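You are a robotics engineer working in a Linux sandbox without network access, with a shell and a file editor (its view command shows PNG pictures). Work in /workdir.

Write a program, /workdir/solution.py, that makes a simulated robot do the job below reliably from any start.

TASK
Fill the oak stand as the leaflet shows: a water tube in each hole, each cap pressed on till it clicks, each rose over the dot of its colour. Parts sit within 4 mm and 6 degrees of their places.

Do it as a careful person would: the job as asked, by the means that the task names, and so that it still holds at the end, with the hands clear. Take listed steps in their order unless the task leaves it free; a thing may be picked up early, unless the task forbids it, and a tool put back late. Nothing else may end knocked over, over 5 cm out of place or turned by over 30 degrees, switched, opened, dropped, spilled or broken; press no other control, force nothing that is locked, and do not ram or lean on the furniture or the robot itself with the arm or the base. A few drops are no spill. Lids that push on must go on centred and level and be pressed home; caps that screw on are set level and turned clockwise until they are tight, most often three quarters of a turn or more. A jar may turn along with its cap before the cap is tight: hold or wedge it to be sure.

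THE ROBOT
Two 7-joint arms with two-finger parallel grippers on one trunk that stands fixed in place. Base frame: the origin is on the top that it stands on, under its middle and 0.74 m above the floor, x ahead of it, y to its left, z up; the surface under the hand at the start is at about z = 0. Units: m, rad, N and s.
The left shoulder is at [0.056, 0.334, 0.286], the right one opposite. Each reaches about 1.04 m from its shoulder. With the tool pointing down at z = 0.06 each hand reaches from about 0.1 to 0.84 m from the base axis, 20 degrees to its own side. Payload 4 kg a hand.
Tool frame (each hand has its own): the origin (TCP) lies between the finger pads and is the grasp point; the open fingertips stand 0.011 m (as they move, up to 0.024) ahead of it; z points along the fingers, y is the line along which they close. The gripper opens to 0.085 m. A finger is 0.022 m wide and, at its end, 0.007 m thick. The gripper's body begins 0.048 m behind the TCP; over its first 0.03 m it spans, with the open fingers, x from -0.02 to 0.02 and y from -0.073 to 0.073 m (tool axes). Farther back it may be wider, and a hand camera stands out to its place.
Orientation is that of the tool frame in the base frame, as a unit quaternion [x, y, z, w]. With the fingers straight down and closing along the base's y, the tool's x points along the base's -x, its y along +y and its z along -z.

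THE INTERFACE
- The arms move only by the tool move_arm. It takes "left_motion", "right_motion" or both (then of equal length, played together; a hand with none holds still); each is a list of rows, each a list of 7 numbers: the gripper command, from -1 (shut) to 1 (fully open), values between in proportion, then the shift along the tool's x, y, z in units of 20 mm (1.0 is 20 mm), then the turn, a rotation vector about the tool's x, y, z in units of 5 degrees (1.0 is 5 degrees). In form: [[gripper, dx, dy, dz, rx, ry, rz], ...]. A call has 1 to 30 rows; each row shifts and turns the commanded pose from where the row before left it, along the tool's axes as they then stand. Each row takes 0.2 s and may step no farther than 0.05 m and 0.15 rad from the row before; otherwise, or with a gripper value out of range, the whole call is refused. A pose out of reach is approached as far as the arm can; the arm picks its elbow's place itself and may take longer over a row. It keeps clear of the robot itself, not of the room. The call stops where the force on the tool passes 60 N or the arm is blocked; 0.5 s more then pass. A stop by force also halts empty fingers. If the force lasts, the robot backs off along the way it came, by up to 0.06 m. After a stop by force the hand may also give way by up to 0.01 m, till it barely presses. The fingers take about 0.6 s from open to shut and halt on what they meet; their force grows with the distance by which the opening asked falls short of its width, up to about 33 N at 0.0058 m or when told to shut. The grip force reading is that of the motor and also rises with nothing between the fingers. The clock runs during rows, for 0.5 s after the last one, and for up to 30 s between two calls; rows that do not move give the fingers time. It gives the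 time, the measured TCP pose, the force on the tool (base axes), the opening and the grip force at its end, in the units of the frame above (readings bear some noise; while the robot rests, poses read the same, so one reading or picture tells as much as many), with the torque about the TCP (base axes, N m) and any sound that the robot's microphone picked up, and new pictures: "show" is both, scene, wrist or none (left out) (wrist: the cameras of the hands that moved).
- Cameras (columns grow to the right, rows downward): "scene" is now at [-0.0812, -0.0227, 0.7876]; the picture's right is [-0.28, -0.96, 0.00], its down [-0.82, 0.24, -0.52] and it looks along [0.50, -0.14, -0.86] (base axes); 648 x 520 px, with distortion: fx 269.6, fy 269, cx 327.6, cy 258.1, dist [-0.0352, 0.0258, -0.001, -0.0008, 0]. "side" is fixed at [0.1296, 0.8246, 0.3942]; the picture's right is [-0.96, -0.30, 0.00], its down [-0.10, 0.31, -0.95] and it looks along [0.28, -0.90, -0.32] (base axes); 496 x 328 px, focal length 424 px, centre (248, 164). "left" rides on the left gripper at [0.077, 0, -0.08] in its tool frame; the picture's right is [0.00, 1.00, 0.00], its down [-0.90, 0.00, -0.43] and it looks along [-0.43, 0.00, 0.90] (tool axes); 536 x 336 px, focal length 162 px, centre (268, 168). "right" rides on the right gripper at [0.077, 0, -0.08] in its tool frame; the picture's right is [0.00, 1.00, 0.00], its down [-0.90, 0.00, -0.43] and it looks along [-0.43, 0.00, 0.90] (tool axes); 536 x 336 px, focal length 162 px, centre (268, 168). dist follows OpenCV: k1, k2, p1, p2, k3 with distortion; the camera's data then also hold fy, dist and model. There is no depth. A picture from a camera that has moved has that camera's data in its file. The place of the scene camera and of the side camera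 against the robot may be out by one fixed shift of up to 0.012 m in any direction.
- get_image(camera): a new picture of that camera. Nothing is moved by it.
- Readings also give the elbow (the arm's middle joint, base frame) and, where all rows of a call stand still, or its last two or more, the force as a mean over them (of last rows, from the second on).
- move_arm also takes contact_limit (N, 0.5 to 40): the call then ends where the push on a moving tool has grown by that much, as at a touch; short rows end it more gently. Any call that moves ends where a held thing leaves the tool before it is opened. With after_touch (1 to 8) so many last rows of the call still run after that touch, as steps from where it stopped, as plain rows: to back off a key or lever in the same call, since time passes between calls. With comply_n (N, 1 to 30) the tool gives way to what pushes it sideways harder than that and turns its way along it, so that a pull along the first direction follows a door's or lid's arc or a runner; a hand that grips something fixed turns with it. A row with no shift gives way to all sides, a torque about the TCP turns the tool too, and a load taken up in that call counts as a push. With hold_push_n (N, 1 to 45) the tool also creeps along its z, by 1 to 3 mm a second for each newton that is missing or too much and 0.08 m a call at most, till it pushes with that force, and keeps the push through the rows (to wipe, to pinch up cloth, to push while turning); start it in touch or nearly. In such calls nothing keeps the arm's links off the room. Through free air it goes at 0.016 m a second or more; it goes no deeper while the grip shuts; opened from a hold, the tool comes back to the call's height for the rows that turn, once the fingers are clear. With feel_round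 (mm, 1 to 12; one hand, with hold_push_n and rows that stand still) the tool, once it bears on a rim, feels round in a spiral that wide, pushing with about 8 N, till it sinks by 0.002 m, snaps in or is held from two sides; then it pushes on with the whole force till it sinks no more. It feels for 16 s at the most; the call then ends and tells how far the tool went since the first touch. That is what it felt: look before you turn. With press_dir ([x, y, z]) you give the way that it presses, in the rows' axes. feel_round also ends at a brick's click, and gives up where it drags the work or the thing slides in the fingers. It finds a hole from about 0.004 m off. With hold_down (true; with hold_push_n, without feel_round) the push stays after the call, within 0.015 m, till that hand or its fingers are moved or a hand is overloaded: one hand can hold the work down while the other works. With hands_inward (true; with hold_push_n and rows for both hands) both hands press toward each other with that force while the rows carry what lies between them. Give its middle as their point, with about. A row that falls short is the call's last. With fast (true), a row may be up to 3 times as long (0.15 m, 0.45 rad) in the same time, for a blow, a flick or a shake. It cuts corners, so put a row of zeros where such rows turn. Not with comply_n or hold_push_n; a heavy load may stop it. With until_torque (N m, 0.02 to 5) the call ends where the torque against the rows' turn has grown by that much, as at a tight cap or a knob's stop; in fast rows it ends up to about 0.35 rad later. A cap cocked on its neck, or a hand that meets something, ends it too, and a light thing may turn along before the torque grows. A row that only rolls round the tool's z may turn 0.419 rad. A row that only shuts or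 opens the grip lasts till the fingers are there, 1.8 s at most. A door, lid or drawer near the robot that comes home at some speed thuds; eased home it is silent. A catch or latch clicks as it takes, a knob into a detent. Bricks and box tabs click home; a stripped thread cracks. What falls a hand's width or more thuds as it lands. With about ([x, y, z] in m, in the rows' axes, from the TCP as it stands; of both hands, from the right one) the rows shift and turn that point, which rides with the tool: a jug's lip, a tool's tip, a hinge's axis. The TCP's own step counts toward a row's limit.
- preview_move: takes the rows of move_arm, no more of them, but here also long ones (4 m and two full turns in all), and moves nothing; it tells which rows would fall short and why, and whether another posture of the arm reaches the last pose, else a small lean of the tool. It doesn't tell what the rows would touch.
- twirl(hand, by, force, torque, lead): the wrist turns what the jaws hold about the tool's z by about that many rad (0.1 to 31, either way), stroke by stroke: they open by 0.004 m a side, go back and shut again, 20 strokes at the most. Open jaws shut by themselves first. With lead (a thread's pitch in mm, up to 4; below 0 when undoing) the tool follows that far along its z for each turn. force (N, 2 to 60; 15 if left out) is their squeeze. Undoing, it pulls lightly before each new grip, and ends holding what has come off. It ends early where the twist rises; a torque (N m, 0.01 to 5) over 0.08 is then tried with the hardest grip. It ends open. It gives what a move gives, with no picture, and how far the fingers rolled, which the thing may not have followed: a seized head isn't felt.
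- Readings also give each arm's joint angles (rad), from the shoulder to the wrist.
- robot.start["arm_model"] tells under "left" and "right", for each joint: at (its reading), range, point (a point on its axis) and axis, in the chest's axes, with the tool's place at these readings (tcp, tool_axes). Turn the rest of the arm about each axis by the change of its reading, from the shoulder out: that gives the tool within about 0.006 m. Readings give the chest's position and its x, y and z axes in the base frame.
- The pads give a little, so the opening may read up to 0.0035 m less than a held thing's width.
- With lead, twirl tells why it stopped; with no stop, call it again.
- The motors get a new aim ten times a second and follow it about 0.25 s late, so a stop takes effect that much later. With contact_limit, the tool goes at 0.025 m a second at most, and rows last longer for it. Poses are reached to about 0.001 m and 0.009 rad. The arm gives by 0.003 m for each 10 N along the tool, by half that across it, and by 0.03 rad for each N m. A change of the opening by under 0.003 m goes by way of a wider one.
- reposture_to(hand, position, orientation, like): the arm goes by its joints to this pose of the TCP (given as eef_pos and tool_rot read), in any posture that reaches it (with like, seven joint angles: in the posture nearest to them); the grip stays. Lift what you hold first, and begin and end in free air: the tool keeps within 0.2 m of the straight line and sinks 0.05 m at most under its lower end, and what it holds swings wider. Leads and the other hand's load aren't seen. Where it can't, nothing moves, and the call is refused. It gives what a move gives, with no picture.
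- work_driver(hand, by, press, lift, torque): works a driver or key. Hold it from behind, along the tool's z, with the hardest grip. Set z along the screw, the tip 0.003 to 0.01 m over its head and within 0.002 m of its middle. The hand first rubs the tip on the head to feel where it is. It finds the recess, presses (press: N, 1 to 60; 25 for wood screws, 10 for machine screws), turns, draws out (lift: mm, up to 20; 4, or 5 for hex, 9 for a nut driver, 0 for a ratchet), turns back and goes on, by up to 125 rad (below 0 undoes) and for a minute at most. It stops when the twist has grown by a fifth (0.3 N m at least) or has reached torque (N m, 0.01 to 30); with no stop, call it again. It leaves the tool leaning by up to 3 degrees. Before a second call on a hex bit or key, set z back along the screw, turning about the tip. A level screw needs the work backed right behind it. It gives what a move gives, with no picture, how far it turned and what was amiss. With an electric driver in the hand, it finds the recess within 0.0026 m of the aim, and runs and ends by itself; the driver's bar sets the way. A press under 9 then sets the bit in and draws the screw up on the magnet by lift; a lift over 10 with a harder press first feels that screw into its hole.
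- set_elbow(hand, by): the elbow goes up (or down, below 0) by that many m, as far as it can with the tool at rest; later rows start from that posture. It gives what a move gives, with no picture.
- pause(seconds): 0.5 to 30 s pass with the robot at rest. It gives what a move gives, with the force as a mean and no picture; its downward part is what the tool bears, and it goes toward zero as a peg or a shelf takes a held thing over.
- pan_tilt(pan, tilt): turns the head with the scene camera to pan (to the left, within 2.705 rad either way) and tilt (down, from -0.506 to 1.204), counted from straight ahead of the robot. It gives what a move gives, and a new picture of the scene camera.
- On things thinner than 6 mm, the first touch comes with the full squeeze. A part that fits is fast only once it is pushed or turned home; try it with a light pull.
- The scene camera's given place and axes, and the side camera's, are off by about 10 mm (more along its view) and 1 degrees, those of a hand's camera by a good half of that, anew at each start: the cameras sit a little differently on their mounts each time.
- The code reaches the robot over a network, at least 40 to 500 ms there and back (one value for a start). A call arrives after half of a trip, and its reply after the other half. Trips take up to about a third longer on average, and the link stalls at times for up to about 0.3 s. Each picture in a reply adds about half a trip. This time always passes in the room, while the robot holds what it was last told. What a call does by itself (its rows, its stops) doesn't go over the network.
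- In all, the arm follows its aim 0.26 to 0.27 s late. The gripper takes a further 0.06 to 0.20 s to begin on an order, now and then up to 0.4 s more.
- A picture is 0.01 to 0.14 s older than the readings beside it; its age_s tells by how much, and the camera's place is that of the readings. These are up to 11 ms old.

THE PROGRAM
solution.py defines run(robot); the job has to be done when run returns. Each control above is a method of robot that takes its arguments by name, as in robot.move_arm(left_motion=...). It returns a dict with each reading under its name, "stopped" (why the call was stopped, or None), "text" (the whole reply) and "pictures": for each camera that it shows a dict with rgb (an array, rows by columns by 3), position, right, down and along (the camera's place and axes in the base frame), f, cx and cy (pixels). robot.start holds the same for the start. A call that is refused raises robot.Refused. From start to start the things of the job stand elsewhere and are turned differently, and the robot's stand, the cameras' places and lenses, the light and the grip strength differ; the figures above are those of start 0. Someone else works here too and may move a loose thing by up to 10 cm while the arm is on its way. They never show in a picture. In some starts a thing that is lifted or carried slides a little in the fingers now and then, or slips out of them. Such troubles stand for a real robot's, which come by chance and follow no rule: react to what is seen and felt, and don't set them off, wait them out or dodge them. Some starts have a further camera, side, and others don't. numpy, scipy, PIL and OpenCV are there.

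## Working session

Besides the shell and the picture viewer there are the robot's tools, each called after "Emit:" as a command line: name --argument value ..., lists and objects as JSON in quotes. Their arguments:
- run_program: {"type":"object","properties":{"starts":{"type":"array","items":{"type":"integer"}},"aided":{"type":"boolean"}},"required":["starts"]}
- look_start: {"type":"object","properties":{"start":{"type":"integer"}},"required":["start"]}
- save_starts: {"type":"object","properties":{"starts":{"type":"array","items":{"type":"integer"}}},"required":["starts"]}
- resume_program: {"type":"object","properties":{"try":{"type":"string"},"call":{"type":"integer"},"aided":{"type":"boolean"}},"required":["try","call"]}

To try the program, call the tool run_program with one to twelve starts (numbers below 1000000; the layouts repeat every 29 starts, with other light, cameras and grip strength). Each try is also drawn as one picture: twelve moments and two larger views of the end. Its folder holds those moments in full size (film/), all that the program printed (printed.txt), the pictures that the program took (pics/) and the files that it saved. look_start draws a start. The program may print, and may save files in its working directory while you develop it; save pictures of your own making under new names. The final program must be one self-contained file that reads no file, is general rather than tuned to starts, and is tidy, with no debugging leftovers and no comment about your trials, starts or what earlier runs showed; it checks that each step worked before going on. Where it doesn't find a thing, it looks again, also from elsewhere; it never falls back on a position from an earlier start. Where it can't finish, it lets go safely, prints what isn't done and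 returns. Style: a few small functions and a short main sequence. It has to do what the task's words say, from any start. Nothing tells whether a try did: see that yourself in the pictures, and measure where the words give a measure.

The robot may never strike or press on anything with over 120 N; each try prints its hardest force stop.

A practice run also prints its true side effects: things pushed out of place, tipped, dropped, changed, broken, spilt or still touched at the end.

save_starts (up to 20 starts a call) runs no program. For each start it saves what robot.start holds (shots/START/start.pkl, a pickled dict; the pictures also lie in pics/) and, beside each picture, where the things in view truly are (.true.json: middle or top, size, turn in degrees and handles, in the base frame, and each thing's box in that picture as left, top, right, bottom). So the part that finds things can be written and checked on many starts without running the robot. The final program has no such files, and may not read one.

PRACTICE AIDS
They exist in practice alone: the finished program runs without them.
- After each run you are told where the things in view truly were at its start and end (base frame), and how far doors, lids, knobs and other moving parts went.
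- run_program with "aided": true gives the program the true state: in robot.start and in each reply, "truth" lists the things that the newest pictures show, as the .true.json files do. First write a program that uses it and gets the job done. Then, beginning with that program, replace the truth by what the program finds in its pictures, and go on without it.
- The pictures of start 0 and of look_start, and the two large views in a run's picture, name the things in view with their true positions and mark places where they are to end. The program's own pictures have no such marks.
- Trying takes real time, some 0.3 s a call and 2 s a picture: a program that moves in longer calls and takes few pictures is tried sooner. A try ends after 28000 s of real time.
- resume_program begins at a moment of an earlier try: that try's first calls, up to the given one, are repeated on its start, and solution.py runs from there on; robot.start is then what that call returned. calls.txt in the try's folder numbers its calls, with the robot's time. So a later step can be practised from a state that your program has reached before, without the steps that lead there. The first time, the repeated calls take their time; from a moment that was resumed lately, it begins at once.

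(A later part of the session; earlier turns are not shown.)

```bash
cd /workdir && wc -l main.py && sed -n 1,420p main.py
```

```text
1071 main.py
"""Fill the rose stand: a water tube in each hole, a cap on each tube, each rose over the dot of its colour."""
from collections import namedtuple
from itertools import product

import cv2
import numpy as np
from scipy import ndimage
from scipy.optimize import least_squares
from scipy.spatial.transform import Rotation

X, Y, Z = np.eye(3)
inv, norm = np.linalg.inv, np.linalg.norm

STAND, PITCH, HOLE_DEPTH = np.array([0.06, 0.36, 0.052]), 0.072, 0.04
FINGER_ROW = 195  # the open fingers fill a hand camera's picture from this row down
HOVER = 0.045  # a carried part is measured this far above where it enters

# A part's frame has its origin at the lower end and z along its axis.
#   profile, bulk: (radius, z) of the outline that is measured, and of all of it
#   marks: (x, y, z, least and most half width of the green there; below zero: distance from any green)
#   lies: (height of the first mark, lean in degrees, z up to which it is covered) of the ways it can lie
#   grip, depth: z at which it is held, and from there back to the tool's origin
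#   opening, tilts: of the fingers before the grip, and of the hand against the axis
#   entry, seat: height over the hole's floor of the opening that takes it, and of its lower end when in place
#   pushes, beyond: the forces tried to get it in, and how far past its seat they aim
#   apart: angle between the two cameras that measure it in the hand
Kind = namedtuple('Kind', 'name profile bulk marks lies grip depth opening tilts entry seat pushes beyond apart')
TUBE = Kind(name='tube', profile=[(0.007, 0), (0.0085, 0.002), (0.0085, 0.08)], bulk=[(0.0085, 0), (0.0085, 0.08)],
            marks=np.array([(0, 0, z, 0.006, 0.0105) for z in (0.055, 0.007, 0.012, 0.022, 0.032, 0.04, 0.048, 0.063,
                                                               0.07, 0.074)]),
            lies=[(0.06, 0, 0.027), (0.0085, 90, -1)], grip=0.07, depth=0.012, opening=0.04,
            tilts=(0, 15, -15, 30, -30, -45, -60, 60, 90), entry=HOLE_DEPTH, seat=0,
            pushes=(7, 12), beyond=0, apart=100)
CAP = Kind(name='cap', profile=[(0.012, 0), (0.012, 0.012), (0.011, 0.013)], bulk=[(0.012, 0), (0.012, 0.013)],
           marks=np.array([(0, 0, 0.0065, 0.007, 0.014)] * 3
                          + [(0.028 * np.cos(a), 0.028 * np.sin(a), 0.0065, -1, -0.002) for a in np.arange(8) * np.pi / 4]),
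           lies=[(0.008, 0, -1), (0.037, 0, -1), (0.06, 0, -1)], grip=0.0065, depth=0.016, opening=0.04,
           tilts=(0, 15, -15, 30, -30, 45, -45, 60), entry=0.08, seat=0.071,
           pushes=(3, 7, 12), beyond=0.006, apart=155)
ROSE = Kind(name='rose', profile=[(0.0015, 0), (0.0027, 0.002), (0.0027, 0.1)],
            bulk=[(0.004, 0), (0.018, 0.11), (0.018, 0.19)],
            marks=np.array([(0, 0, z, 0.0003, 0.0045) for z in (0.05, 0.004, 0.012, 0.025, 0.037, 0.062, 0.075, 0.087)]
                           + [(0, 0, z, 0.001, 1) for z in (0.12, 0.14)]
                           + [(0, 0, z, -1, -0.003) for z in (-0.007, -0.012, 0.175)]
                           + [(0, y, z, -1, -0.003) for y in (-0.011, 0.011) for z in (0.02, 0.035)]),
            lies=[(0.029, 93.5, -1), (0.01, 84, -1)], grip=0.168, depth=0.011, opening=0.052,
            tilts=(-90, -105, -75), entry=0.084, seat=0.002,
            pushes=(3, 3), beyond=-0.003, apart=90)
ASKEW_CAP = CAP._replace(tilts=(-30, -45, 45, 60, -60))
STEPS = (TUBE, CAP, ROSE)


class Setback(Exception):
    """A step did not work out."""


# ---------------------------------------------------------------- geometry

def unit(v):
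    return v / norm(v, axis=-1, keepdims=True)


def pose(position=(0, 0, 0), turn=(0, 0, 0)):
    T = np.eye(4)
    T[:3, :3], T[:3, 3] = Rotation.from_rotvec(turn).as_matrix(), position
    return T


def turn_of(T):
    return Rotation.from_matrix(T[:3, :3]).as_rotvec()


def put(T, points):
    return np.asarray(points) @ T[:3, :3].T + T[:3, 3]


def heading(degrees):
    return np.array([np.cos(np.radians(degrees)), np.sin(np.radians(degrees)), 0])


def bearing(v):
    return np.degrees(np.arctan2(v[1], v[0]))


def wrap(degrees):
    return (degrees + 180) % 360 - 180


def angle(a, b):
    return np.degrees(np.arccos(np.clip(unit(a) @ unit(b), -1, 1)))


def axis_pose(foot, axis):
    """A frame with z along the axis and y level."""
    return pose(foot, Z * np.radians(bearing(axis))) @ pose(turn=Y * np.radians(angle(axis, Z)))


def hand_pose(position, yaw=0., tilt=0.):
    """Fingers down, camera towards the robot at yaw 0; a positive tilt points the fingers to the camera's side."""
    return pose(position, Z * np.radians(yaw)) @ pose(turn=Y * np.radians(180 + tilt))


def swing_and_roll(A, B):
    """The turn that brings A's z onto B's, and the roll about z that is then left."""
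    swing = Rotation.align_vectors([B[:3, 2]], [A[:3, 2]])[0].as_rotvec()
    return swing, turn_of(inv(pose(turn=swing) @ A) @ B)[2]


def aligned(part, target):
    """The part moved onto the target's origin and axis, with no roll."""
    return target @ pose(turn=-Z * swing_and_roll(part, target)[1])


def between(A, B, step=0.045, long_way=False, bow=0.):
    """Poses along the line from A to B, bowed forward by so much, rolling the short or the long way round."""
    swing, roll = swing_and_roll(A, B)
    roll -= long_way * np.copysign(2 * np.pi, roll)
    shift = B[:3, 3] - A[:3, 3]
    count = int(max((norm(shift) + np.pi * bow) / step, np.hypot(norm(swing), roll) / 0.14)) + 1
    return [pose(A[:3, 3] + shift * s + X * bow * np.sin(np.pi * s), swing * s) @ pose(-A[:3, 3]) @ A
            @ pose(turn=Z * roll * s) for s in np.arange(1, count + 1) / count]


def middle(kind, part):
    return put(part, Z * kind.bulk[-1][1] / 2)


def end_for_end(kind, part):
    return part @ pose(Z * kind.bulk[-1][1], Y * np.pi)


def corners(size):
    return np.array(list(product((-0.5, 0.5), repeat=3))) * size


def lathe(profile):
    return np.array([radius * heading(a) + height * Z for radius, height in profile for a in range(0, 360, 10)])


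def box_round(kind, part):
    radius, length = np.max(kind.bulk, axis=0)
    return part @ pose(Z * length / 2), (2 * radius, 2 * radius, length)


def box_distance(boxes, points):
    """Distance from each point to the nearest of the boxes (pose, size); below zero inside."""
    out = np.full(np.shape(points)[:-1], np.inf)
    for T, size in boxes:
        beyond = abs(put(inv(T), points)) - np.divide(size, 2)
        out = np.minimum(out, norm(np.maximum(beyond, 0), axis=-1) + np.minimum(beyond.max(-1), 0))
    return out


def hidden(boxes, eye, points):
    """For each point, whether one of the boxes stands between it and the eye."""
    out = np.zeros(np.shape(points)[:-1], bool)
    for T, size in boxes:
        start = put(inv(T), eye)
        rays = put(inv(T), points) - start + 1e-12
        ends = np.array([(np.multiply(size, side) - start) / rays for side in (-0.5, 0.5)])
        near, far = ends.min(0).max(-1), ends.max(0).min(-1)
        out |= (near < np.minimum(far, 1)) & (far > 0)
    return out


def ground(z, step):
    x, y = np.meshgrid(np.arange(-0.05, 0.8, step), np.arange(-0.7, 0.65, step), indexing='ij')
    return np.dstack([x, y, np.full_like(x, z)])


# ---------------------------------------------------------------- pictures

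class Camera:
    """A camera's place on its carrier, the error found in that and its colour cast."""

    def __init__(self, picture, carrier=np.eye(4)):
        axes = np.column_stack([picture['right'], picture['down'], picture['along']])
        self.given = self.mount = inv(carrier) @ pose(picture['position'], Rotation.from_matrix(axes).as_rotvec())
        flat = picture['rgb'].reshape(-1, 3).astype(float)
        grey = flat[(flat.min(1) > 50) & (flat.max(1) < 220) & (np.ptp(flat, axis=1) < 0.22 * flat.max(1))]
        self.tint = np.median(grey / grey.mean(1, keepdims=True), axis=0)


class View:
    """One picture, with the colour channels that set the things off."""

    def __init__(self, picture, camera, carrier=np.eye(4), hands=()):
        self.camera, self.carrier, self.hands = camera, carrier, hands
        self.f, self.centre = picture['f'], np.array([picture['cx'], picture['cy']]) - 0.5
        self.rgb = r, g, b = (picture['rgb'] / camera.tint).astype(np.float32).transpose(2, 0, 1)
        self.light, self.green, self.wood = (r + g + b) / 3, g - (r + b) / 2, r - b
        mask = (g > r) & (cv2.GaussianBlur(g - b - 0.1 * self.light, (3, 3), 0) > 3)
        gaps, _ = ndimage.label(~mask)
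        mask |= np.bincount(gaps.ravel())[gaps] < 120
        self.inset = ndimage.distance_transform_edt(mask) - ndimage.distance_transform_edt(~mask) + 0.5 - mask
        self.unclaimed = np.ones_like(self.light)

    @property
    def pose(self):
        return self.carrier @ self.camera.mount

    def depth(self, points):
        return put(inv(self.pose), points)[..., 2]

    def project(self, points):
        p = put(inv(self.pose), points)
        return p[..., :2] / np.maximum(p[..., 2:], 1e-3) * self.f + self.centre

    def at(self, channel, points):
        return sample(channel, self.project(points))

    def sees(self, points):
        inside = (abs(self.project(points) - self.centre) < self.centre - 3).all(-1)
        return inside & ~hidden(self.hands, self.pose[:3, 3], points)

    def claim(self, points):
        """Marks the pixels of a convex body as accounted for."""
        cv2.fillConvexPoly(self.unclaimed, cv2.convexHull(np.rint(self.project(points)).astype(np.int32)), 0)

    def colour(self, points):
        return np.median([self.at(channel, points) for channel in self.rgb], axis=1)


def sample(channel, pixels):
    return ndimage.map_coordinates(channel, np.moveaxis(pixels[..., ::-1], -1, 0), order=1, cval=np.nan)


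def hue(colour):
    """A colour's direction away from grey; short for a pale one."""
    chroma = colour / colour.sum() - 1 / 3
    return chroma / max(norm(chroma), 0.12)


def outline(view, points):
    """Weights that mix a convex body's points into points along its outline, and the outward normals there."""
    pixels = view.project(points)
    order = cv2.convexHull(pixels.astype(np.float32), returnPoints=False)[:, 0]
    order = np.append(order, order[0])
    sides = np.diff(pixels[order], axis=0)
    run = np.append(0, np.cumsum(norm(sides, axis=1)))
    spots = np.linspace(0, run[-1], int(np.clip(run[-1] / 1.5, 24, 500)), endpoint=False) + 1e-3
    k = np.searchsorted(run, spots) - 1
    share = (spots - run[k]) / (run[k + 1] - run[k])
    mix, rows = np.zeros((len(k), len(points))), np.arange(len(k))
    mix[rows, order[k]], mix[rows, order[k + 1]] = 1 - share, share
    return mix, unit(sides[k][:, ::-1] * [1, -1])


def edges(channel, pixels, normals, reach):
    """Where the channel falls most steeply along each normal, and by how much."""
    t = np.arange(-reach - 1.5, reach + 1.51, 0.25)
    along = normals[:, ::-1] * [1, -1]
    profile = np.mean([sample(channel, (pixels + s * along)[:, None] + t[:, None] * normals[:, None])
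                       for s in (-1, 0, 1)], axis=0)
    fall, t = np.nan_to_num(profile[:, :-8] - profile[:, 8:]), t[4:-4]
    k = (fall * (1 - 0.3 * (t / reach) ** 2))[:, 2:-2].argmax(1) + 2
    peak = fall[np.arange(len(k)), k]
    weight = np.clip(fall - peak[:, None] / 2, 0, None) * (abs(t - t[k][:, None]) <= 2) + 1e-9
    shift = weight @ t / weight.sum(1)
    return pixels + shift[:, None] * normals, peak * (abs(shift) < reach) * np.isfinite(profile).all(1)


def fit(shape, start, views, slack, shown=(-1, 1), first_try=np.zeros(6), channel='green', reaches=(4, 3, 2, 2),
        contrast=4, cameras=()):
    """The pose near start at which a convex shape's outline follows the edges in the views.

    slack is how far it may shift and turn in its own axes, shown the span of its z that is not covered. The errors
    of the cameras listed are found along with it. Also gives for each view the share of the outline that was met.
    """
    slack = np.concatenate([slack, [0.3], *[[0.007] * 3 + [0.012] * 3 for _ in cameras]])
    free, change = slack > 0, np.zeros(len(slack))

    def placed(x):
        change[free] = x * slack[free]
        for camera, error in zip(cameras, change[7:].reshape(-1, 6)):
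            camera.mount = camera.given @ pose(error[:3], error[3:])
        return start @ pose(change[:3], change[3:6])

    def misses(x):
        T, swell = placed(x), change[6]
        return [((view.project(put(T, points)) - found) * normals).sum(1) + swell
                for view, points, normals, found, _ in seen]

    x = np.append(first_try, change[6:])[free] / slack[free]
    for reach in reaches:
        T, seen = placed(x), []
        for view in views:
            mix, normals = outline(view, put(T, shape))
            points = mix @ shape
            found, fall = edges(getattr(view, channel), view.project(put(T, points)), normals, reach)
            wanted = (points[:, 2] > shown[0]) & (points[:, 2] < shown[1]) & view.sees(put(T, points))
            good = wanted & (fall > contrast) & (view.depth(put(T, shape)).min() > 0.01)
            seen.append((view, points[good], normals[good], found[good], max(wanted.sum(), 12)))
        x = least_squares(lambda x: np.concatenate(misses(x) + [x / 2]), x, loss='cauchy', f_scale=reach / 5,
                          max_nfev=12).x
    return placed(x), np.array([np.sum(abs(miss) < 1) / item[-1] for miss, item in zip(misses(x), seen)])


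def likeness(marks, turns, feet, views, tolerance=0.004):
    """For each view and pose, how well the green in the picture is as wide as the marks ask, from 0 to 1."""
    points = np.einsum('nij,mj->nmi', turns, marks[:, :3]) + feet[:, None]
    scores = []
    for view in views:
        inset = view.at(view.inset, points) * view.depth(points) / view.f
        miss = np.maximum(marks[:, 3] - inset, inset - marks[:, 4]) / tolerance
        scores.append(1 - np.nan_to_num(np.clip(miss, 0, 1), nan=1).mean(1))
    return np.array(scores)


def search(marks, start, views, spread):
    """The shift and turn of start in its own axes, of about spread at most, that suits the marks best."""
    random, mean, width = np.random.default_rng(0), np.zeros(6), np.array(spread)
    seen = [(view, marks[view.sees(put(start, marks[:, :3]))]) for view in views]
    for tolerance in (0.02, 0.012, 0.008, 0.006, 0.004, 0.004):
        x = mean + width * random.standard_normal((2000, 6))
        turns, feet = start[:3, :3] @ Rotation.from_rotvec(x[:, 3:]).as_matrix(), put(start, x[:, :3])
        score = sum(likeness(some, turns, feet, [view], tolerance)[0] * len(some) for view, some in seen if len(some))
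        best = x[np.argsort(0.06 * norm(x / np.maximum(spread, 1e-6), axis=1) ** 2 - score)[:60]]
        mean, width = best.mean(0), 1.3 * best.std(0)
    return mean


def measure(kind, guess, views, slack, pivot, shown=(-1, 1)):
    """A part's pose, allowed slack about the point of its axis at pivot, and how well each view bears it out."""
    start, shape = guess @ pose(Z * pivot), lathe(kind.profile) - Z * pivot
    marks = kind.marks[kind.marks[:, 2] > shown[0]] - [0, 0, pivot, 0, 0]
    rough = search(marks, start, views, slack)
    tries = [(rough, (4, 3, 2, 2)), (rough * (kind is ROSE), (7, 4, 3, 2, 2))]
    found, shares = max((fit(shape, start, views, slack, np.subtract(shown, pivot), first, reaches=reaches)
                         for first, reaches in tries), key=lambda result: result[1].sum())
    return found @ pose(-Z * pivot), shares


# ---------------------------------------------------------------- finding things

def spot_stand(view, near=None):
    """The top of the stand, from its row of five dark holes in wood, and how well that fits."""
    step, yaws = 0.002, np.arange(-30, 31)
    grid = ground(STAND[2], step)
    light = np.log(view.at(view.light, grid) + 10)
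    radius = np.hypot(*np.mgrid[-12:13, -12:13]) * step
    disc, ring = radius < 0.007, (radius > 0.014) & (radius < 0.022)

    def mean(image, kernel):
        return cv2.filter2D(np.nan_to_num(image.astype(float)), -1, kernel / kernel.sum())

    holes = np.clip(mean(light, ring) - mean(light, disc), 0, 0.8) * (mean(woodiness(view, grid) > 0.1, ring) > 0.9)
    holes = cv2.dilate(holes, np.ones((3, 3))) + 0.3 * holes
    totals = np.array([sum(np.roll(holes, np.rint(k * PITCH / step * heading(yaw + 90)[:2]).astype(int), (0, 1))
                           for k in range(-2, 3)) for yaw in yaws])
    if near is not None:
        totals *= norm(grid - near[:3, 3], axis=-1) < PITCH / 2
    k, i, j = np.unravel_index(totals.argmax(), totals.shape)
    return pose(grid[i, j], Z * np.radians(yaws[k])), totals.max()


def woodiness(view, grid):
    return np.clip(view.at(view.wood / (view.light + 10), grid), 0, 0.3)


def brightness(view, grid):
    light = np.log(view.at(view.light, grid) + 5)
    return np.clip(light - np.nanmedian(light[grid[..., 0] < 0.45]), -0.6, 0.6)


def darkness(view, grid):
    dark = np.clip(-brightness(view, grid), 0, 1) * (woodiness(view, grid) < 0.1)
    return np.where(view.at(view.inset, grid) > -1, np.nan, dark * (grid[..., 0] > 0.08))


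def spot_box(views, feature, z, size, yaws, open_back=False):
    """The place of the rectangle at height z that stands out most from its border in a feature."""
    step = 0.004
    grid = ground(z, step)
    maps = np.array([np.where(view.project(grid)[..., 1] < FINGER_ROW, feature(view, grid), np.nan) for view in views])
    picture = np.nansum(maps, axis=0) / np.maximum(np.isfinite(maps).sum(0), 1)
    offsets = np.dstack(np.mgrid[-65:66, -65:66]) * step
    scores = []
    for yaw in yaws:
        x, y = offsets @ heading(yaw)[:2], offsets @ heading(yaw + 90)[:2]
        over_x, over_y = abs(x) - size[0] / 2, abs(y) - size[1] / 2
        inside = (over_x < 0) & (over_y < 0)
        borders = [(over_y < 0) & (over_x > 0) & (over_x < 0.02) & ~(open_back & (x > 0)),
                   (over_x < 0) & (over_y > 0) & (over_y < 0.04)]
        scores.append(cv2.filter2D(picture, -1, inside / inside.sum() - sum(b / b.sum() for b in borders) / 2))
    k, i, j = np.unravel_index(np.argmax(scores), np.shape(scores))
    return pose(grid[i, j] * [1, 1, 0], Z * np.radians(yaws[k]))


def spot_furniture(views):
    """Boxes round the tube block, the stem rest and the leaflet, which leans back from its lower edge."""
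    block = spot_box(views, darkness, 0.03, (0.12, 0.16), range(-90, 90, 5))
    rest = spot_box(views, woodiness, 0.006, (0.175, 0.376), range(-90, 90, 3))
    edge = spot_box(views, brightness, 0, (0.02, 0.42), range(-30, 31, 2), True) @ pose(-X * 0.012)
    return [(block, (0.11, 0.156, 0.06)), (rest, (0.18, 0.38, 0.018)),
            (edge @ pose(turn=Y * np.radians(22)) @ pose([0.05, 0, 0.14]), (0.1, 0.43, 0.3))]


def spot_parts(kind, views, count):
    """Rough poses of up to so many parts of a kind, the likeliest first; their pixels are claimed."""
    poses, scores = [], []
    for height, lean, covered in kind.lies:
        marks = kind.marks[kind.marks[:, 2] > covered] - [*kind.marks[0, :3], 0, 0]
        cells = ground(height, 0.0025).reshape(-1, 3)
        cells = cells[likeness(marks[:1], np.eye(3)[None], cells, views).max(0) > 0.7]
        for yaw in range(0, 360, 4 if lean else 360):
            turn = pose(turn=Z * np.radians(yaw)) @ pose(turn=Y * np.radians(lean))
            score = likeness(marks, turn[None, :3, :3], cells, views)
            good = score.max(0) > 0.85
            poses += [(cell, turn) for cell in cells[good]]
            scores.append(np.clip(score[:, good] - 0.6, 0, 1) ** 2 * (1 - height))
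    cells, scores, parts = np.reshape([cell for cell, _ in poses], (-1, 3)), np.hstack(scores), []
    while poses and len(parts) < count:
        scores *= [view.at(view.unclaimed, cells) > 0.5 for view in views]
        totals = np.sort(scores, axis=0)[-4:].sum(0) * (scores.max(0) > 0.055)
        if totals.max() == 0:
            break
        cell, turn = poses[totals.argmax()]
        parts.append(pose(cell) @ turn @ pose(-kind.marks[0, :3]))
        claim(kind, parts[-1], views)
```

```bash
cd /workdir && sed -n 420,800p main.py
```

```text
        claim(kind, parts[-1], views)
        scores[:, norm((cells - cell)[:, :2], axis=1) < 0.016] = 0
    return parts


def claim(kind, part, views):
    for view in views:
        view.claim(put(part, lathe([(radius * 1.5, z) for radius, z in kind.bulk])))


def blossom_hue(rose, views):
    """The colour of a rose's head in the view where it is nearest and clear of the fingers."""
    head = put(rose, Z * 0.17 + corners(0.012))
    views = [view for view in views if np.isfinite(view.colour(head)).all()]
    best = min(views, default=None, key=lambda view: norm(view.pose[:3, 3] - head.mean(0))
               + (view.colour(head).max() < 80) + (view.project(head)[:, 1].max() > FINGER_ROW) / 4)
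    return np.full(3, np.inf) if best is None else hue(best.colour(head))


def dot_hue(hole, views):
    """The colour of the dot on the stand's side under a hole, in the view where it stands out most."""
    dot = hole @ pose([-STAND[0] / 2, 0, 0.018])
    disc, strip = put(dot, corners([0, 0.008, 0.006])), put(dot, corners([0, 0.048, 0.006]))

    def clearness(view):
        height = norm(np.diff(view.project(put(dot, [-0.012 * Z, 0.012 * Z])), axis=0))
        facing = put(inv(dot), view.pose[:3, 3])[0] < 0
        return np.nan_to_num((view.colour(disc).max() - view.colour(strip).max()) * min(height, 6) * facing)

    return hue(max(views, key=clearness).colour(disc))


# ---------------------------------------------------------------- arms

class Arm:
    """One arm: its readings, its room to move and its moves."""

    def __init__(self, cell, side):
        self.cell, self.side, self.sign = cell, side, 1 if side == 'left' else -1
        self.opening, self.load, self.taken_at = 0.085, [], None  # load: the (kind, pose in the hand) of what it holds
        self.camera = Camera(cell.reply['pictures'][side], self.pose)
        self.shoulder = np.add(cell.reply['chest position'], cell.reply['arm_model'][side]['point'][1])
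        self.home = hand_pose([0.35, self.sign * 0.47, 0.35], 180)

    def read(self, name):
        return self.cell.reply[f'{self.side}_{name}']

    @property
    def pose(self):
        return pose(self.read('eef_pos'), Rotation.from_quat(self.read('tool_rot')).as_rotvec())

    @property
    def other(self):
        return self.cell.right if self.side == 'left' else self.cell.left

    def rows(self, path):
        steps = [inv(A) @ B for A, B in zip([self.pose] + path, path)]
        return [[self.opening / 0.0425 - 1, *(S[:3, 3] / 0.02).tolist(), *(np.degrees(turn_of(S)) / 5).tolist()]
                for S in steps]

    def follow(self, path, **options):
        """Plays the path; False if it ended early."""
        rows = self.rows(path)
        for i in range(0, len(rows), 30):
            self.cell.reply = reply = self.cell.robot.move_arm(**{self.side + '_motion': rows[i:i + 30]}, **options)
            if reply['stopped'] or 'out of reach' in reply['text']:
                return False
        return True

    def go(self, goal, step=0.02, **options):
        return self.follow(between(self.pose, goal, step), **options)

    def shift(self, by, step=0.02, **options):
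        return self.go(pose(by) @ self.pose, step, **options)

    def settle(self, point, target):
        """Corrects the tool's place until its point is on the target."""
        for _ in range(3):
            if norm(target - put(self.pose, point)) > 0.0007:
                self.shift(target - put(self.pose, point))

    def set_opening(self, width):
        self.opening = float(width)
        self.follow([self.pose] * 2)

    def look(self):
        self.follow([self.pose], show='wrist')
        return View(self.cell.reply['pictures'][self.side], self.camera, self.pose, self.boxes() + self.other.boxes())

    def boxes(self):
        """The fingers, their links and the palm."""
        half, tip = self.read('opening') / 2, fingertip(self.read('opening'))
        parts = [([0, side * (half + 0.005), tip - 0.025], (0.023, 0.01, 0.052)) for side in (-1, 1)]
        parts += [([0, side * (half + 0.02), -0.04], (0.04, 0.03, 0.05)) for side in (-1, 1)]
        return [(self.pose @ pose(middle), size) for middle, size in parts + [(-0.12 * Z, (0.07, 0.1, 0.14))]]

    def clearance(self, poses, opening=None, alone=False):
        """For each pose, the gap between the hand with its load and everything known."""
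        spheres = hand_spheres(self.opening if opening is None else opening)
        boxes, other = self.cell.boxes(), self.other
        if not alone:
            spheres = np.vstack([spheres] + [load_spheres(*load) for load in self.load])
            boxes += [(other.pose @ pose([0.015, 0, -0.17]), (0.17, 0.14, 0.38))]
            boxes += [box_round(kind, other.pose @ hold) for kind, hold in other.load]
        return (box_distance(boxes, np.array([put(T, spheres[:, :3]) for T in poses])) - spheres[:, 3]).min(1)

    def comfort(self, poses):
        """For each pose, how far the wrist is inside the shell that it can reach."""
        span = norm(np.array([put(T, -0.31 * Z) for T in poses]) - self.shoulder, axis=1)
        return np.minimum(span - 0.25, 0.72 - span)

    def last_joint(self, goal):
        """About where the last joint would stand at the goal after rolling the short way, in degrees."""
        turned = [bearing(put(T, -0.31 * Z) - self.shoulder) for T in (self.pose, goal)]
        roll = np.degrees(swing_and_roll(self.pose, goal)[1]) + wrap(turned[1] - turned[0])
        return np.degrees(self.read('joint angles')[6]) + self.sign * roll

    def can_follow(self, path):
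        every = (len(path) - 1) // 30 + 1
        try:
            reply = self.cell.robot.preview_move(**{self.side + '_motion': self.rows(path[::-every][::-1])})
        except self.cell.robot.Refused:
            return False
        return 'every row is in reach' in reply['text']

    def route(self, goal, then=()):
        """The lowest free path up, across and down to the goal from which the poses in then can be reached."""
        start, previews, joint = self.pose, 0, abs(self.last_joint(goal))
        margin = min(0.012, *self.clearance([start, goal]) - 0.002)
        onward = [T for A, B in zip([goal, *then], then) for T in between(A, B)]
        lowest = max(min(start[2, 3], goal[2, 3]), 0.13)
        heights = [lowest] + [h for h in (0.17, 0.22, 0.3, 0.38) if h > lowest + 0.02]
        rounds = [joint > 180] + [joint <= 180] * int(abs(joint - 180) < 35)
        for height, long_way in product(heights, rounds):
            ways_up = [[pose(way * max(height - T[2, 3], 0) / way[2]) @ T for way in (Z, -T[:3, 2]) if way[2] > 0.45]
                       for T in (start, goal)]
            paths = (between(start, A) + between(A, B, long_way=long_way, bow=bow) + between(B, goal)
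                     for bow, A, B in product((0, 0.06, 0.14), *ways_up))
            path = next((p for p in paths if self.comfort(p).min() > -0.03 and self.clearance(p).min() > margin), None)
            if path and self.can_follow(path + onward):
                return path
            previews += bool(path)
            if previews == 3:
                break

    def visit(self, goals, gap=0.012, then=()):
        """Goes to the first of the goals that is clear and can be reached."""
        for k in np.flatnonzero((self.comfort(goals) > 0) & (self.clearance(goals) > gap))[:16] if len(goals) else ():
            path = self.route(goals[k], then)
            if path:
                return self.follow(path)
        return False

    def park(self):
        """Takes the hand out of the way, high at its own side, and untwists the arm."""
        easy = np.array([-0.65, 0.2, -0.3, 1.65, 0.05, 1.3, 0.3])
        if norm(self.pose[:3, 3] - self.home[:3, 3]) > 0.01 and not self.visit([self.home]):
            self.shift(Z * max(self.home[2, 3] - self.pose[2, 3], 0), 0.04)
        if abs(self.read('joint angles') - easy).max() > 0.7:
            try:
                self.cell.reply = self.cell.robot.reposture_to(
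                    hand=self.side, position=self.home[:3, 3].tolist(), like=easy.tolist(),
                    orientation=Rotation.from_matrix(self.home[:3, :3]).as_quat().tolist())
            except self.cell.robot.Refused:
                pass


def fingertip(opening):
    return 0.024 - 0.013 * (opening / 0.085) ** 2


def hand_spheres(opening):
    """The hand, its camera and the wrist as spheres (x, y, z, radius) in the tool frame."""
    w, tip = opening / 2, fingertip(opening)
    finger = [(x, w + 0.004, tip - z, 0.005) for x in (-0.007, 0.007) for z in (0.005, 0.018)]
    finger += [(0, w + 0.007, tip - 0.036, 0.012), (0, w / 2 + 0.025, -0.04, 0.02), (0, 0.04, -0.068, 0.025)]
    trunk = [(0, 0, -z, 0.045) for z in (0.11, 0.15, 0.19, 0.23, 0.27, 0.32)]
    trunk += [(0.077, 0, -0.085, 0.022), (0.055, 0, -0.11, 0.025), (-0.055, 0, -0.17, 0.035)]
    return np.vstack([finger, np.multiply(finger, [1, -1, 1, 1]), trunk])


# ---------------------------------------------------------------- the workplace

class Cell:
    """The robot and what is known about the things in front of it."""

    def __init__(self, robot):
        self.robot, self.reply = robot, robot.start
        self.arms = self.left, self.right = Arm(self, 'left'), Arm(self, 'right')
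        picture = robot.start['pictures']['scene']
        self.stand, _ = spot_stand(View(picture, Camera(picture)))
        self.dots, self.furniture = [], []
        self.loose = []  # (kind, pose, hue) of the parts that lie about
        self.filled = [0] * 5  # how many of the steps are done at each hole

    def seat(self, kind, hole):
        """Where a part belongs; the holes count from the left."""
        return self.stand @ pose([0, (2 - hole) * PITCH, kind.seat - HOLE_DEPTH])

    def placed(self):
        return [(kind, self.seat(kind, hole)) for hole, count in enumerate(self.filled) for kind in STEPS[:count]]

    def boxes(self):
        table, stand = (pose(-Z / 2), (4, 4, 1)), (self.stand @ pose(-Z * STAND[2] / 2), STAND)
        wall = (pose(self.stand[:3, 3] + X * 0.99), (1, 4, 4))
        robot = [(pose(Z / 2), (0.09, 0.08, 1)), (pose([0.02, 0, 0.11]), (0.1, 0.05, 0.06))]
        robot += [(pose(arm.shoulder * [1, 1, 0.5]), (0.085, 0.085, 0.4)) for arm in self.arms]
        parts = [box_round(*item[:2]) for item in self.placed() + self.loose]
        return [table, stand, wall] + robot + self.furniture + parts


def overviews(cell, closer=0.):
    """Pictures of the whole table from both hands."""
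    views = []
    for arm in cell.arms:
        arm.other.park()
        for ahead, aside, height, yaw, tilt in ((0.14, 0.42, 0.25, 70, 20), (0.24, 0.22, 0.3, 25, 0), (0.03, 0.1, 0.24, 0, 25)):
            if arm.visit([hand_pose([cell.stand[0, 3] + ahead + more, arm.sign * (aside + closer), height],
                                    arm.sign * yaw, tilt) for more in (0, 0.04, 0.08)]):
                views.append(arm.look())
    return views


def stand_views(cell):
    """Pictures of the stand from all round, from both hands; the first ones show its dots."""
    views = []
    for arm in cell.arms[::-1]:
        arm.other.park()
        for yaw, height, ahead, asides in ((0, 0.125, -0.03, (0.13, 0.1, 0.07)), (90, 0.13, 0, (0.04, -0.04, -0.1)),
                                           (180, 0.2, -0.02, (0.04, -0.04)), (180, 0.125, 0.02, (0.04, -0.04)),
                                           (270, 0.13, 0, (0.04, -0.04, -0.1))):
            if arm.visit([hand_pose([cell.stand[0, 3] + ahead, arm.sign * aside + (yaw > 0) * cell.stand[1, 3], height],
                                    arm.sign * yaw, tilt) for tilt in (0, -15, 15) for aside in asides]):
                views.append(arm.look())
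        if watch(arm, cell.stand[:3, 3] + arm.sign * PITCH * Y, [arm.sign * 45], 40):
            views.append(arm.look())
    return views


def take_stock(cell, views):
    """Notes the furniture and the loose parts that the views show."""
    cell.furniture, cell.loose = spot_furniture(views), []
    for view in views:
        view.unclaimed[:] = 1
        view.claim(put(cell.furniture[-1][0], corners([0, 0.42, 0.28]) - 0.05 * X + 0.012 * Z))
    for kind, part in cell.placed():
        claim(kind, part, views)
    for kind in (TUBE, ROSE, CAP):
        missing = sum(count <= STEPS.index(kind) for count in cell.filled)
        cell.loose += [(kind, part, blossom_hue(part, views) if kind is ROSE else None)
                       for part in spot_parts(kind, views, missing)]


def get_bearings(cell):
    """Finds the stand, the errors of the hands' cameras, the dots' colours and the loose things."""
    wide = overviews(cell)
    cell.stand, _ = max((spot_stand(view, cell.stand) for view in wide), key=lambda found: found[1])
    take_stock(cell, wide)
    views = wide + stand_views(cell)
    cell.stand, shares = fit(corners(STAND) - Z * STAND[2] / 2, cell.stand, views, (0.02, 0.02, 0, 0, 0, 0.1), (-1e-4, 1),
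                             channel='wood', reaches=(12, 8, 5, 3, 2, 2), contrast=12,
                             cameras=[arm.camera for arm in cell.arms])
    if np.median(shares) < 0.5:
        raise Setback('the stand was not found')
    cell.dots = np.array([dot_hue(cell.seat(TUBE, hole), views) for hole in range(5)])
    take_stock(cell, wide)


# ---------------------------------------------------------------- picking up

def grip_pose(kind, part, roll, tilt):
    """The hand round the part, with the fingertips just above what it lies on."""
    hand = part @ hand_pose(Z * kind.grip, roll, tilt) @ pose(-Z * kind.depth)
    tips = put(hand, corners([0.022, kind.opening, 0]) + 0.023 * Z)[:, 2].min()
    return pose(Z * max(put(part, lathe(kind.bulk))[:, 2].min() + 0.003 - tips, 0)) @ hand


def places(arm, kind, hole, hold):
    """(cost, pose over the hole, pose when seated) for each way round that the hand can set the part in."""
    seats = [arm.cell.seat(kind, hole) @ pose(turn=Z * np.radians(yaw)) @ inv(hold) for yaw in range(0, 360, 15)]
    rise = kind.entry - kind.seat + HOVER
    overs = [pose(Z * rise) @ T for T in seats]
    gap = np.minimum(arm.clearance(seats, kind.opening, True), arm.clearance(overs, kind.opening, True))
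    ease = np.minimum(arm.comfort(seats), arm.comfort(overs))
    wanted = heading(-45 if kind is ROSE else 180)
    options = [(angle((T @ arm.camera.mount)[:2, 3] - (T @ hold)[:2, 3], wanted[:2]) / 90
                + max(0.02 - gap[k], 0) * 100 + max(0.05 - ease[k], 0) * 30, overs[k], T)
               for k, T in enumerate(seats) if gap[k] > 0 and ease[k] > 0]
    return sorted(options, key=lambda option: option[0])


def grips(cell, kind, part, hole):
    """(arm, roll, tilt) for each way to take the part from which it can be set in, the best first."""
    options = []
    for arm, tilt in product(cell.arms, kind.tilts):
        onward = places(arm, kind, hole, inv(hand_pose(Z * kind.grip, 0, tilt) @ pose(-Z * kind.depth)))
        hands = [grip_pose(kind, part, roll, tilt) for roll in range(0, 360, 15)]
        gap, ease = arm.clearance(hands, kind.opening, True), arm.comfort(hands)
        for k, hand in enumerate(hands):
            if onward and gap[k] > 0 and ease[k] > 0 and abs(hand[2, 1]) < 0.2 and hand[2, 2] < -0.45:
                twist = angle(hand[:2, 0], (hand[:3, 3] - arm.shoulder)[:2])
                cost = (angle(hand[:3, 2], -Z) / 20 + max(twist - 135, 0) / 30 + angle(hand[:3, 0], -X) / 300
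                        + max(0.015 - box_gap(arm, kind, hand), 0) * 200 + max(0.05 - ease[k], 0) * 30)
                options.append((cost + onward[0][0], arm, 15 * k, tilt))
    return [option[1:] for option in sorted(options, key=lambda option: option[0])]


def box_gap(arm, kind, hand):
    """The gap between the hand and the things beside it, leaving out what the part lies on."""
    spheres = hand_spheres(kind.opening)
    lowest = (put(hand, spheres[:, :3])[:, 2] - spheres[:, 3]).min()
    boxes = [(T, size) for T, size in arm.cell.boxes() if put(T, corners(size))[:, 2].max() > lowest]
    return (box_distance(boxes, put(hand, spheres[:, :3])) - spheres[:, 3]).min()


def look_again(kind, part, views):
    """The pose of a loose part from close views; a Setback if it is not there."""
    upright, depth = part[2, 2] > 0.7, len(views) > 1 and kind is not ROSE
    slack = (0.005, 0.005, 0.003 * depth, 0, 0, 0) if upright else (0.004 * depth, 0.005, 0.008, 0.06, 0.04 * depth, 0)
    shown = (kind.lies[0][2] if upright else -1, 0.095)
    found, shares = measure(kind, part, views, slack, kind.marks[0, 2], shown)
    if kind is CAP and shares[-1] < 0.8:
        centre = pose(middle(CAP, found) + 0.0055 * Z)
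        on_side = [fit(lathe(CAP.profile) - Z * 0.0065, centre @ axis_pose(0, heading(yaw)), views,
                       (0.002, 0.004, 0.004, 0.3, 0, 0)) for yaw in range(0, 180, 30)]
        found, shares = max([(found, shares + 0.1)] + [(T @ pose(-Z * 0.0065), met) for T, met in on_side],
                            key=lambda result: result[1].sum())
    if shares[-1] < 0.55:
        raise Setback(f'the {kind.name} is not where it was seen')
    return found


def hollowness(view, face, inner, solid):
    """How much darker the ring of this radius on an end face is than the solid points (in the face's frame)."""
    return np.median(view.at(view.rgb[1], put(face, solid))) / np.median(view.at(view.rgb[1], put(face, lathe([(inner, 0)]))))


def is_upright(cap, view):
    """A cap's top has a narrow hole, its underside a wide and dark one."""
    return cap[2, 2] > 0.7 and hollowness(view, cap @ pose(Z * 0.013), 0.0068, lathe([(0.0103, 0)])) < 1.5


def open_end_up(cell, tube):
    """Looks at an end of a lying tube; gives its pose with z towards the open end."""
    for arm in sorted(cell.arms, key=lambda arm: -arm.sign * tube[1, 3]):
        arm.other.park()
        if watch(arm, middle(TUBE, tube), (bearing(tube[:3, 2]), bearing(-tube[:3, 2])), 40, 35):
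            view = arm.look()
            tube = look_again(TUBE, tube, [view])
            if put(inv(tube), view.pose[:3, 3])[2] < 0.04:
                tube = end_for_end(TUBE, tube)
            is_open = hollowness(view, tube @ pose(Z * 0.08), 0.004, np.outer(np.arange(-0.06, -0.02, 0.005), Z)) > 1.6
            return tube if is_open else end_for_end(TUBE, tube)
    raise Setback('the lying tube cannot be looked at')


def approach(cell, kind, part, hole):
    """Brings a hand over the part, a little to its side; gives the arm and the roll and tilt of its grip."""
    shift = (middle(kind, part) - put(part, Z * kind.grip)) * [1, 1, 0] + 0.1 * Z
    for arm, roll, tilt in grips(cell, kind, part, hole)[:20]:
        arm.other.park()
        hand = grip_pose(kind, part, roll, tilt)
        overs = [pose(shift) @ hand @ pose(Y * aside) for aside in (0.035, -0.035, 0)]
        if arm.visit(overs, 0.005, [pose(Z * 0.035) @ hand, hand]):
            return arm, roll, tilt
    raise Setback(f'the {kind.name} cannot be reached')


def squeeze_gently(arm):
    """Closes in small steps until the fingers hold with a few newtons, which crushes no rose."""
    width = arm.opening
    while width > 0.015 and arm.read('grip_force') < 7:
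        width -= 0.001 if arm.read('grip_force') > 1 else 0.0028
        arm.set_opening(width + 0.007)
        arm.set_opening(width)


def holding(arm, kind):
    least = 0.015 if kind is ROSE else 2 * kind.bulk[0][0] - 0.005
    return arm.read('opening') > least and arm.read('grip_force') > 1.5
```

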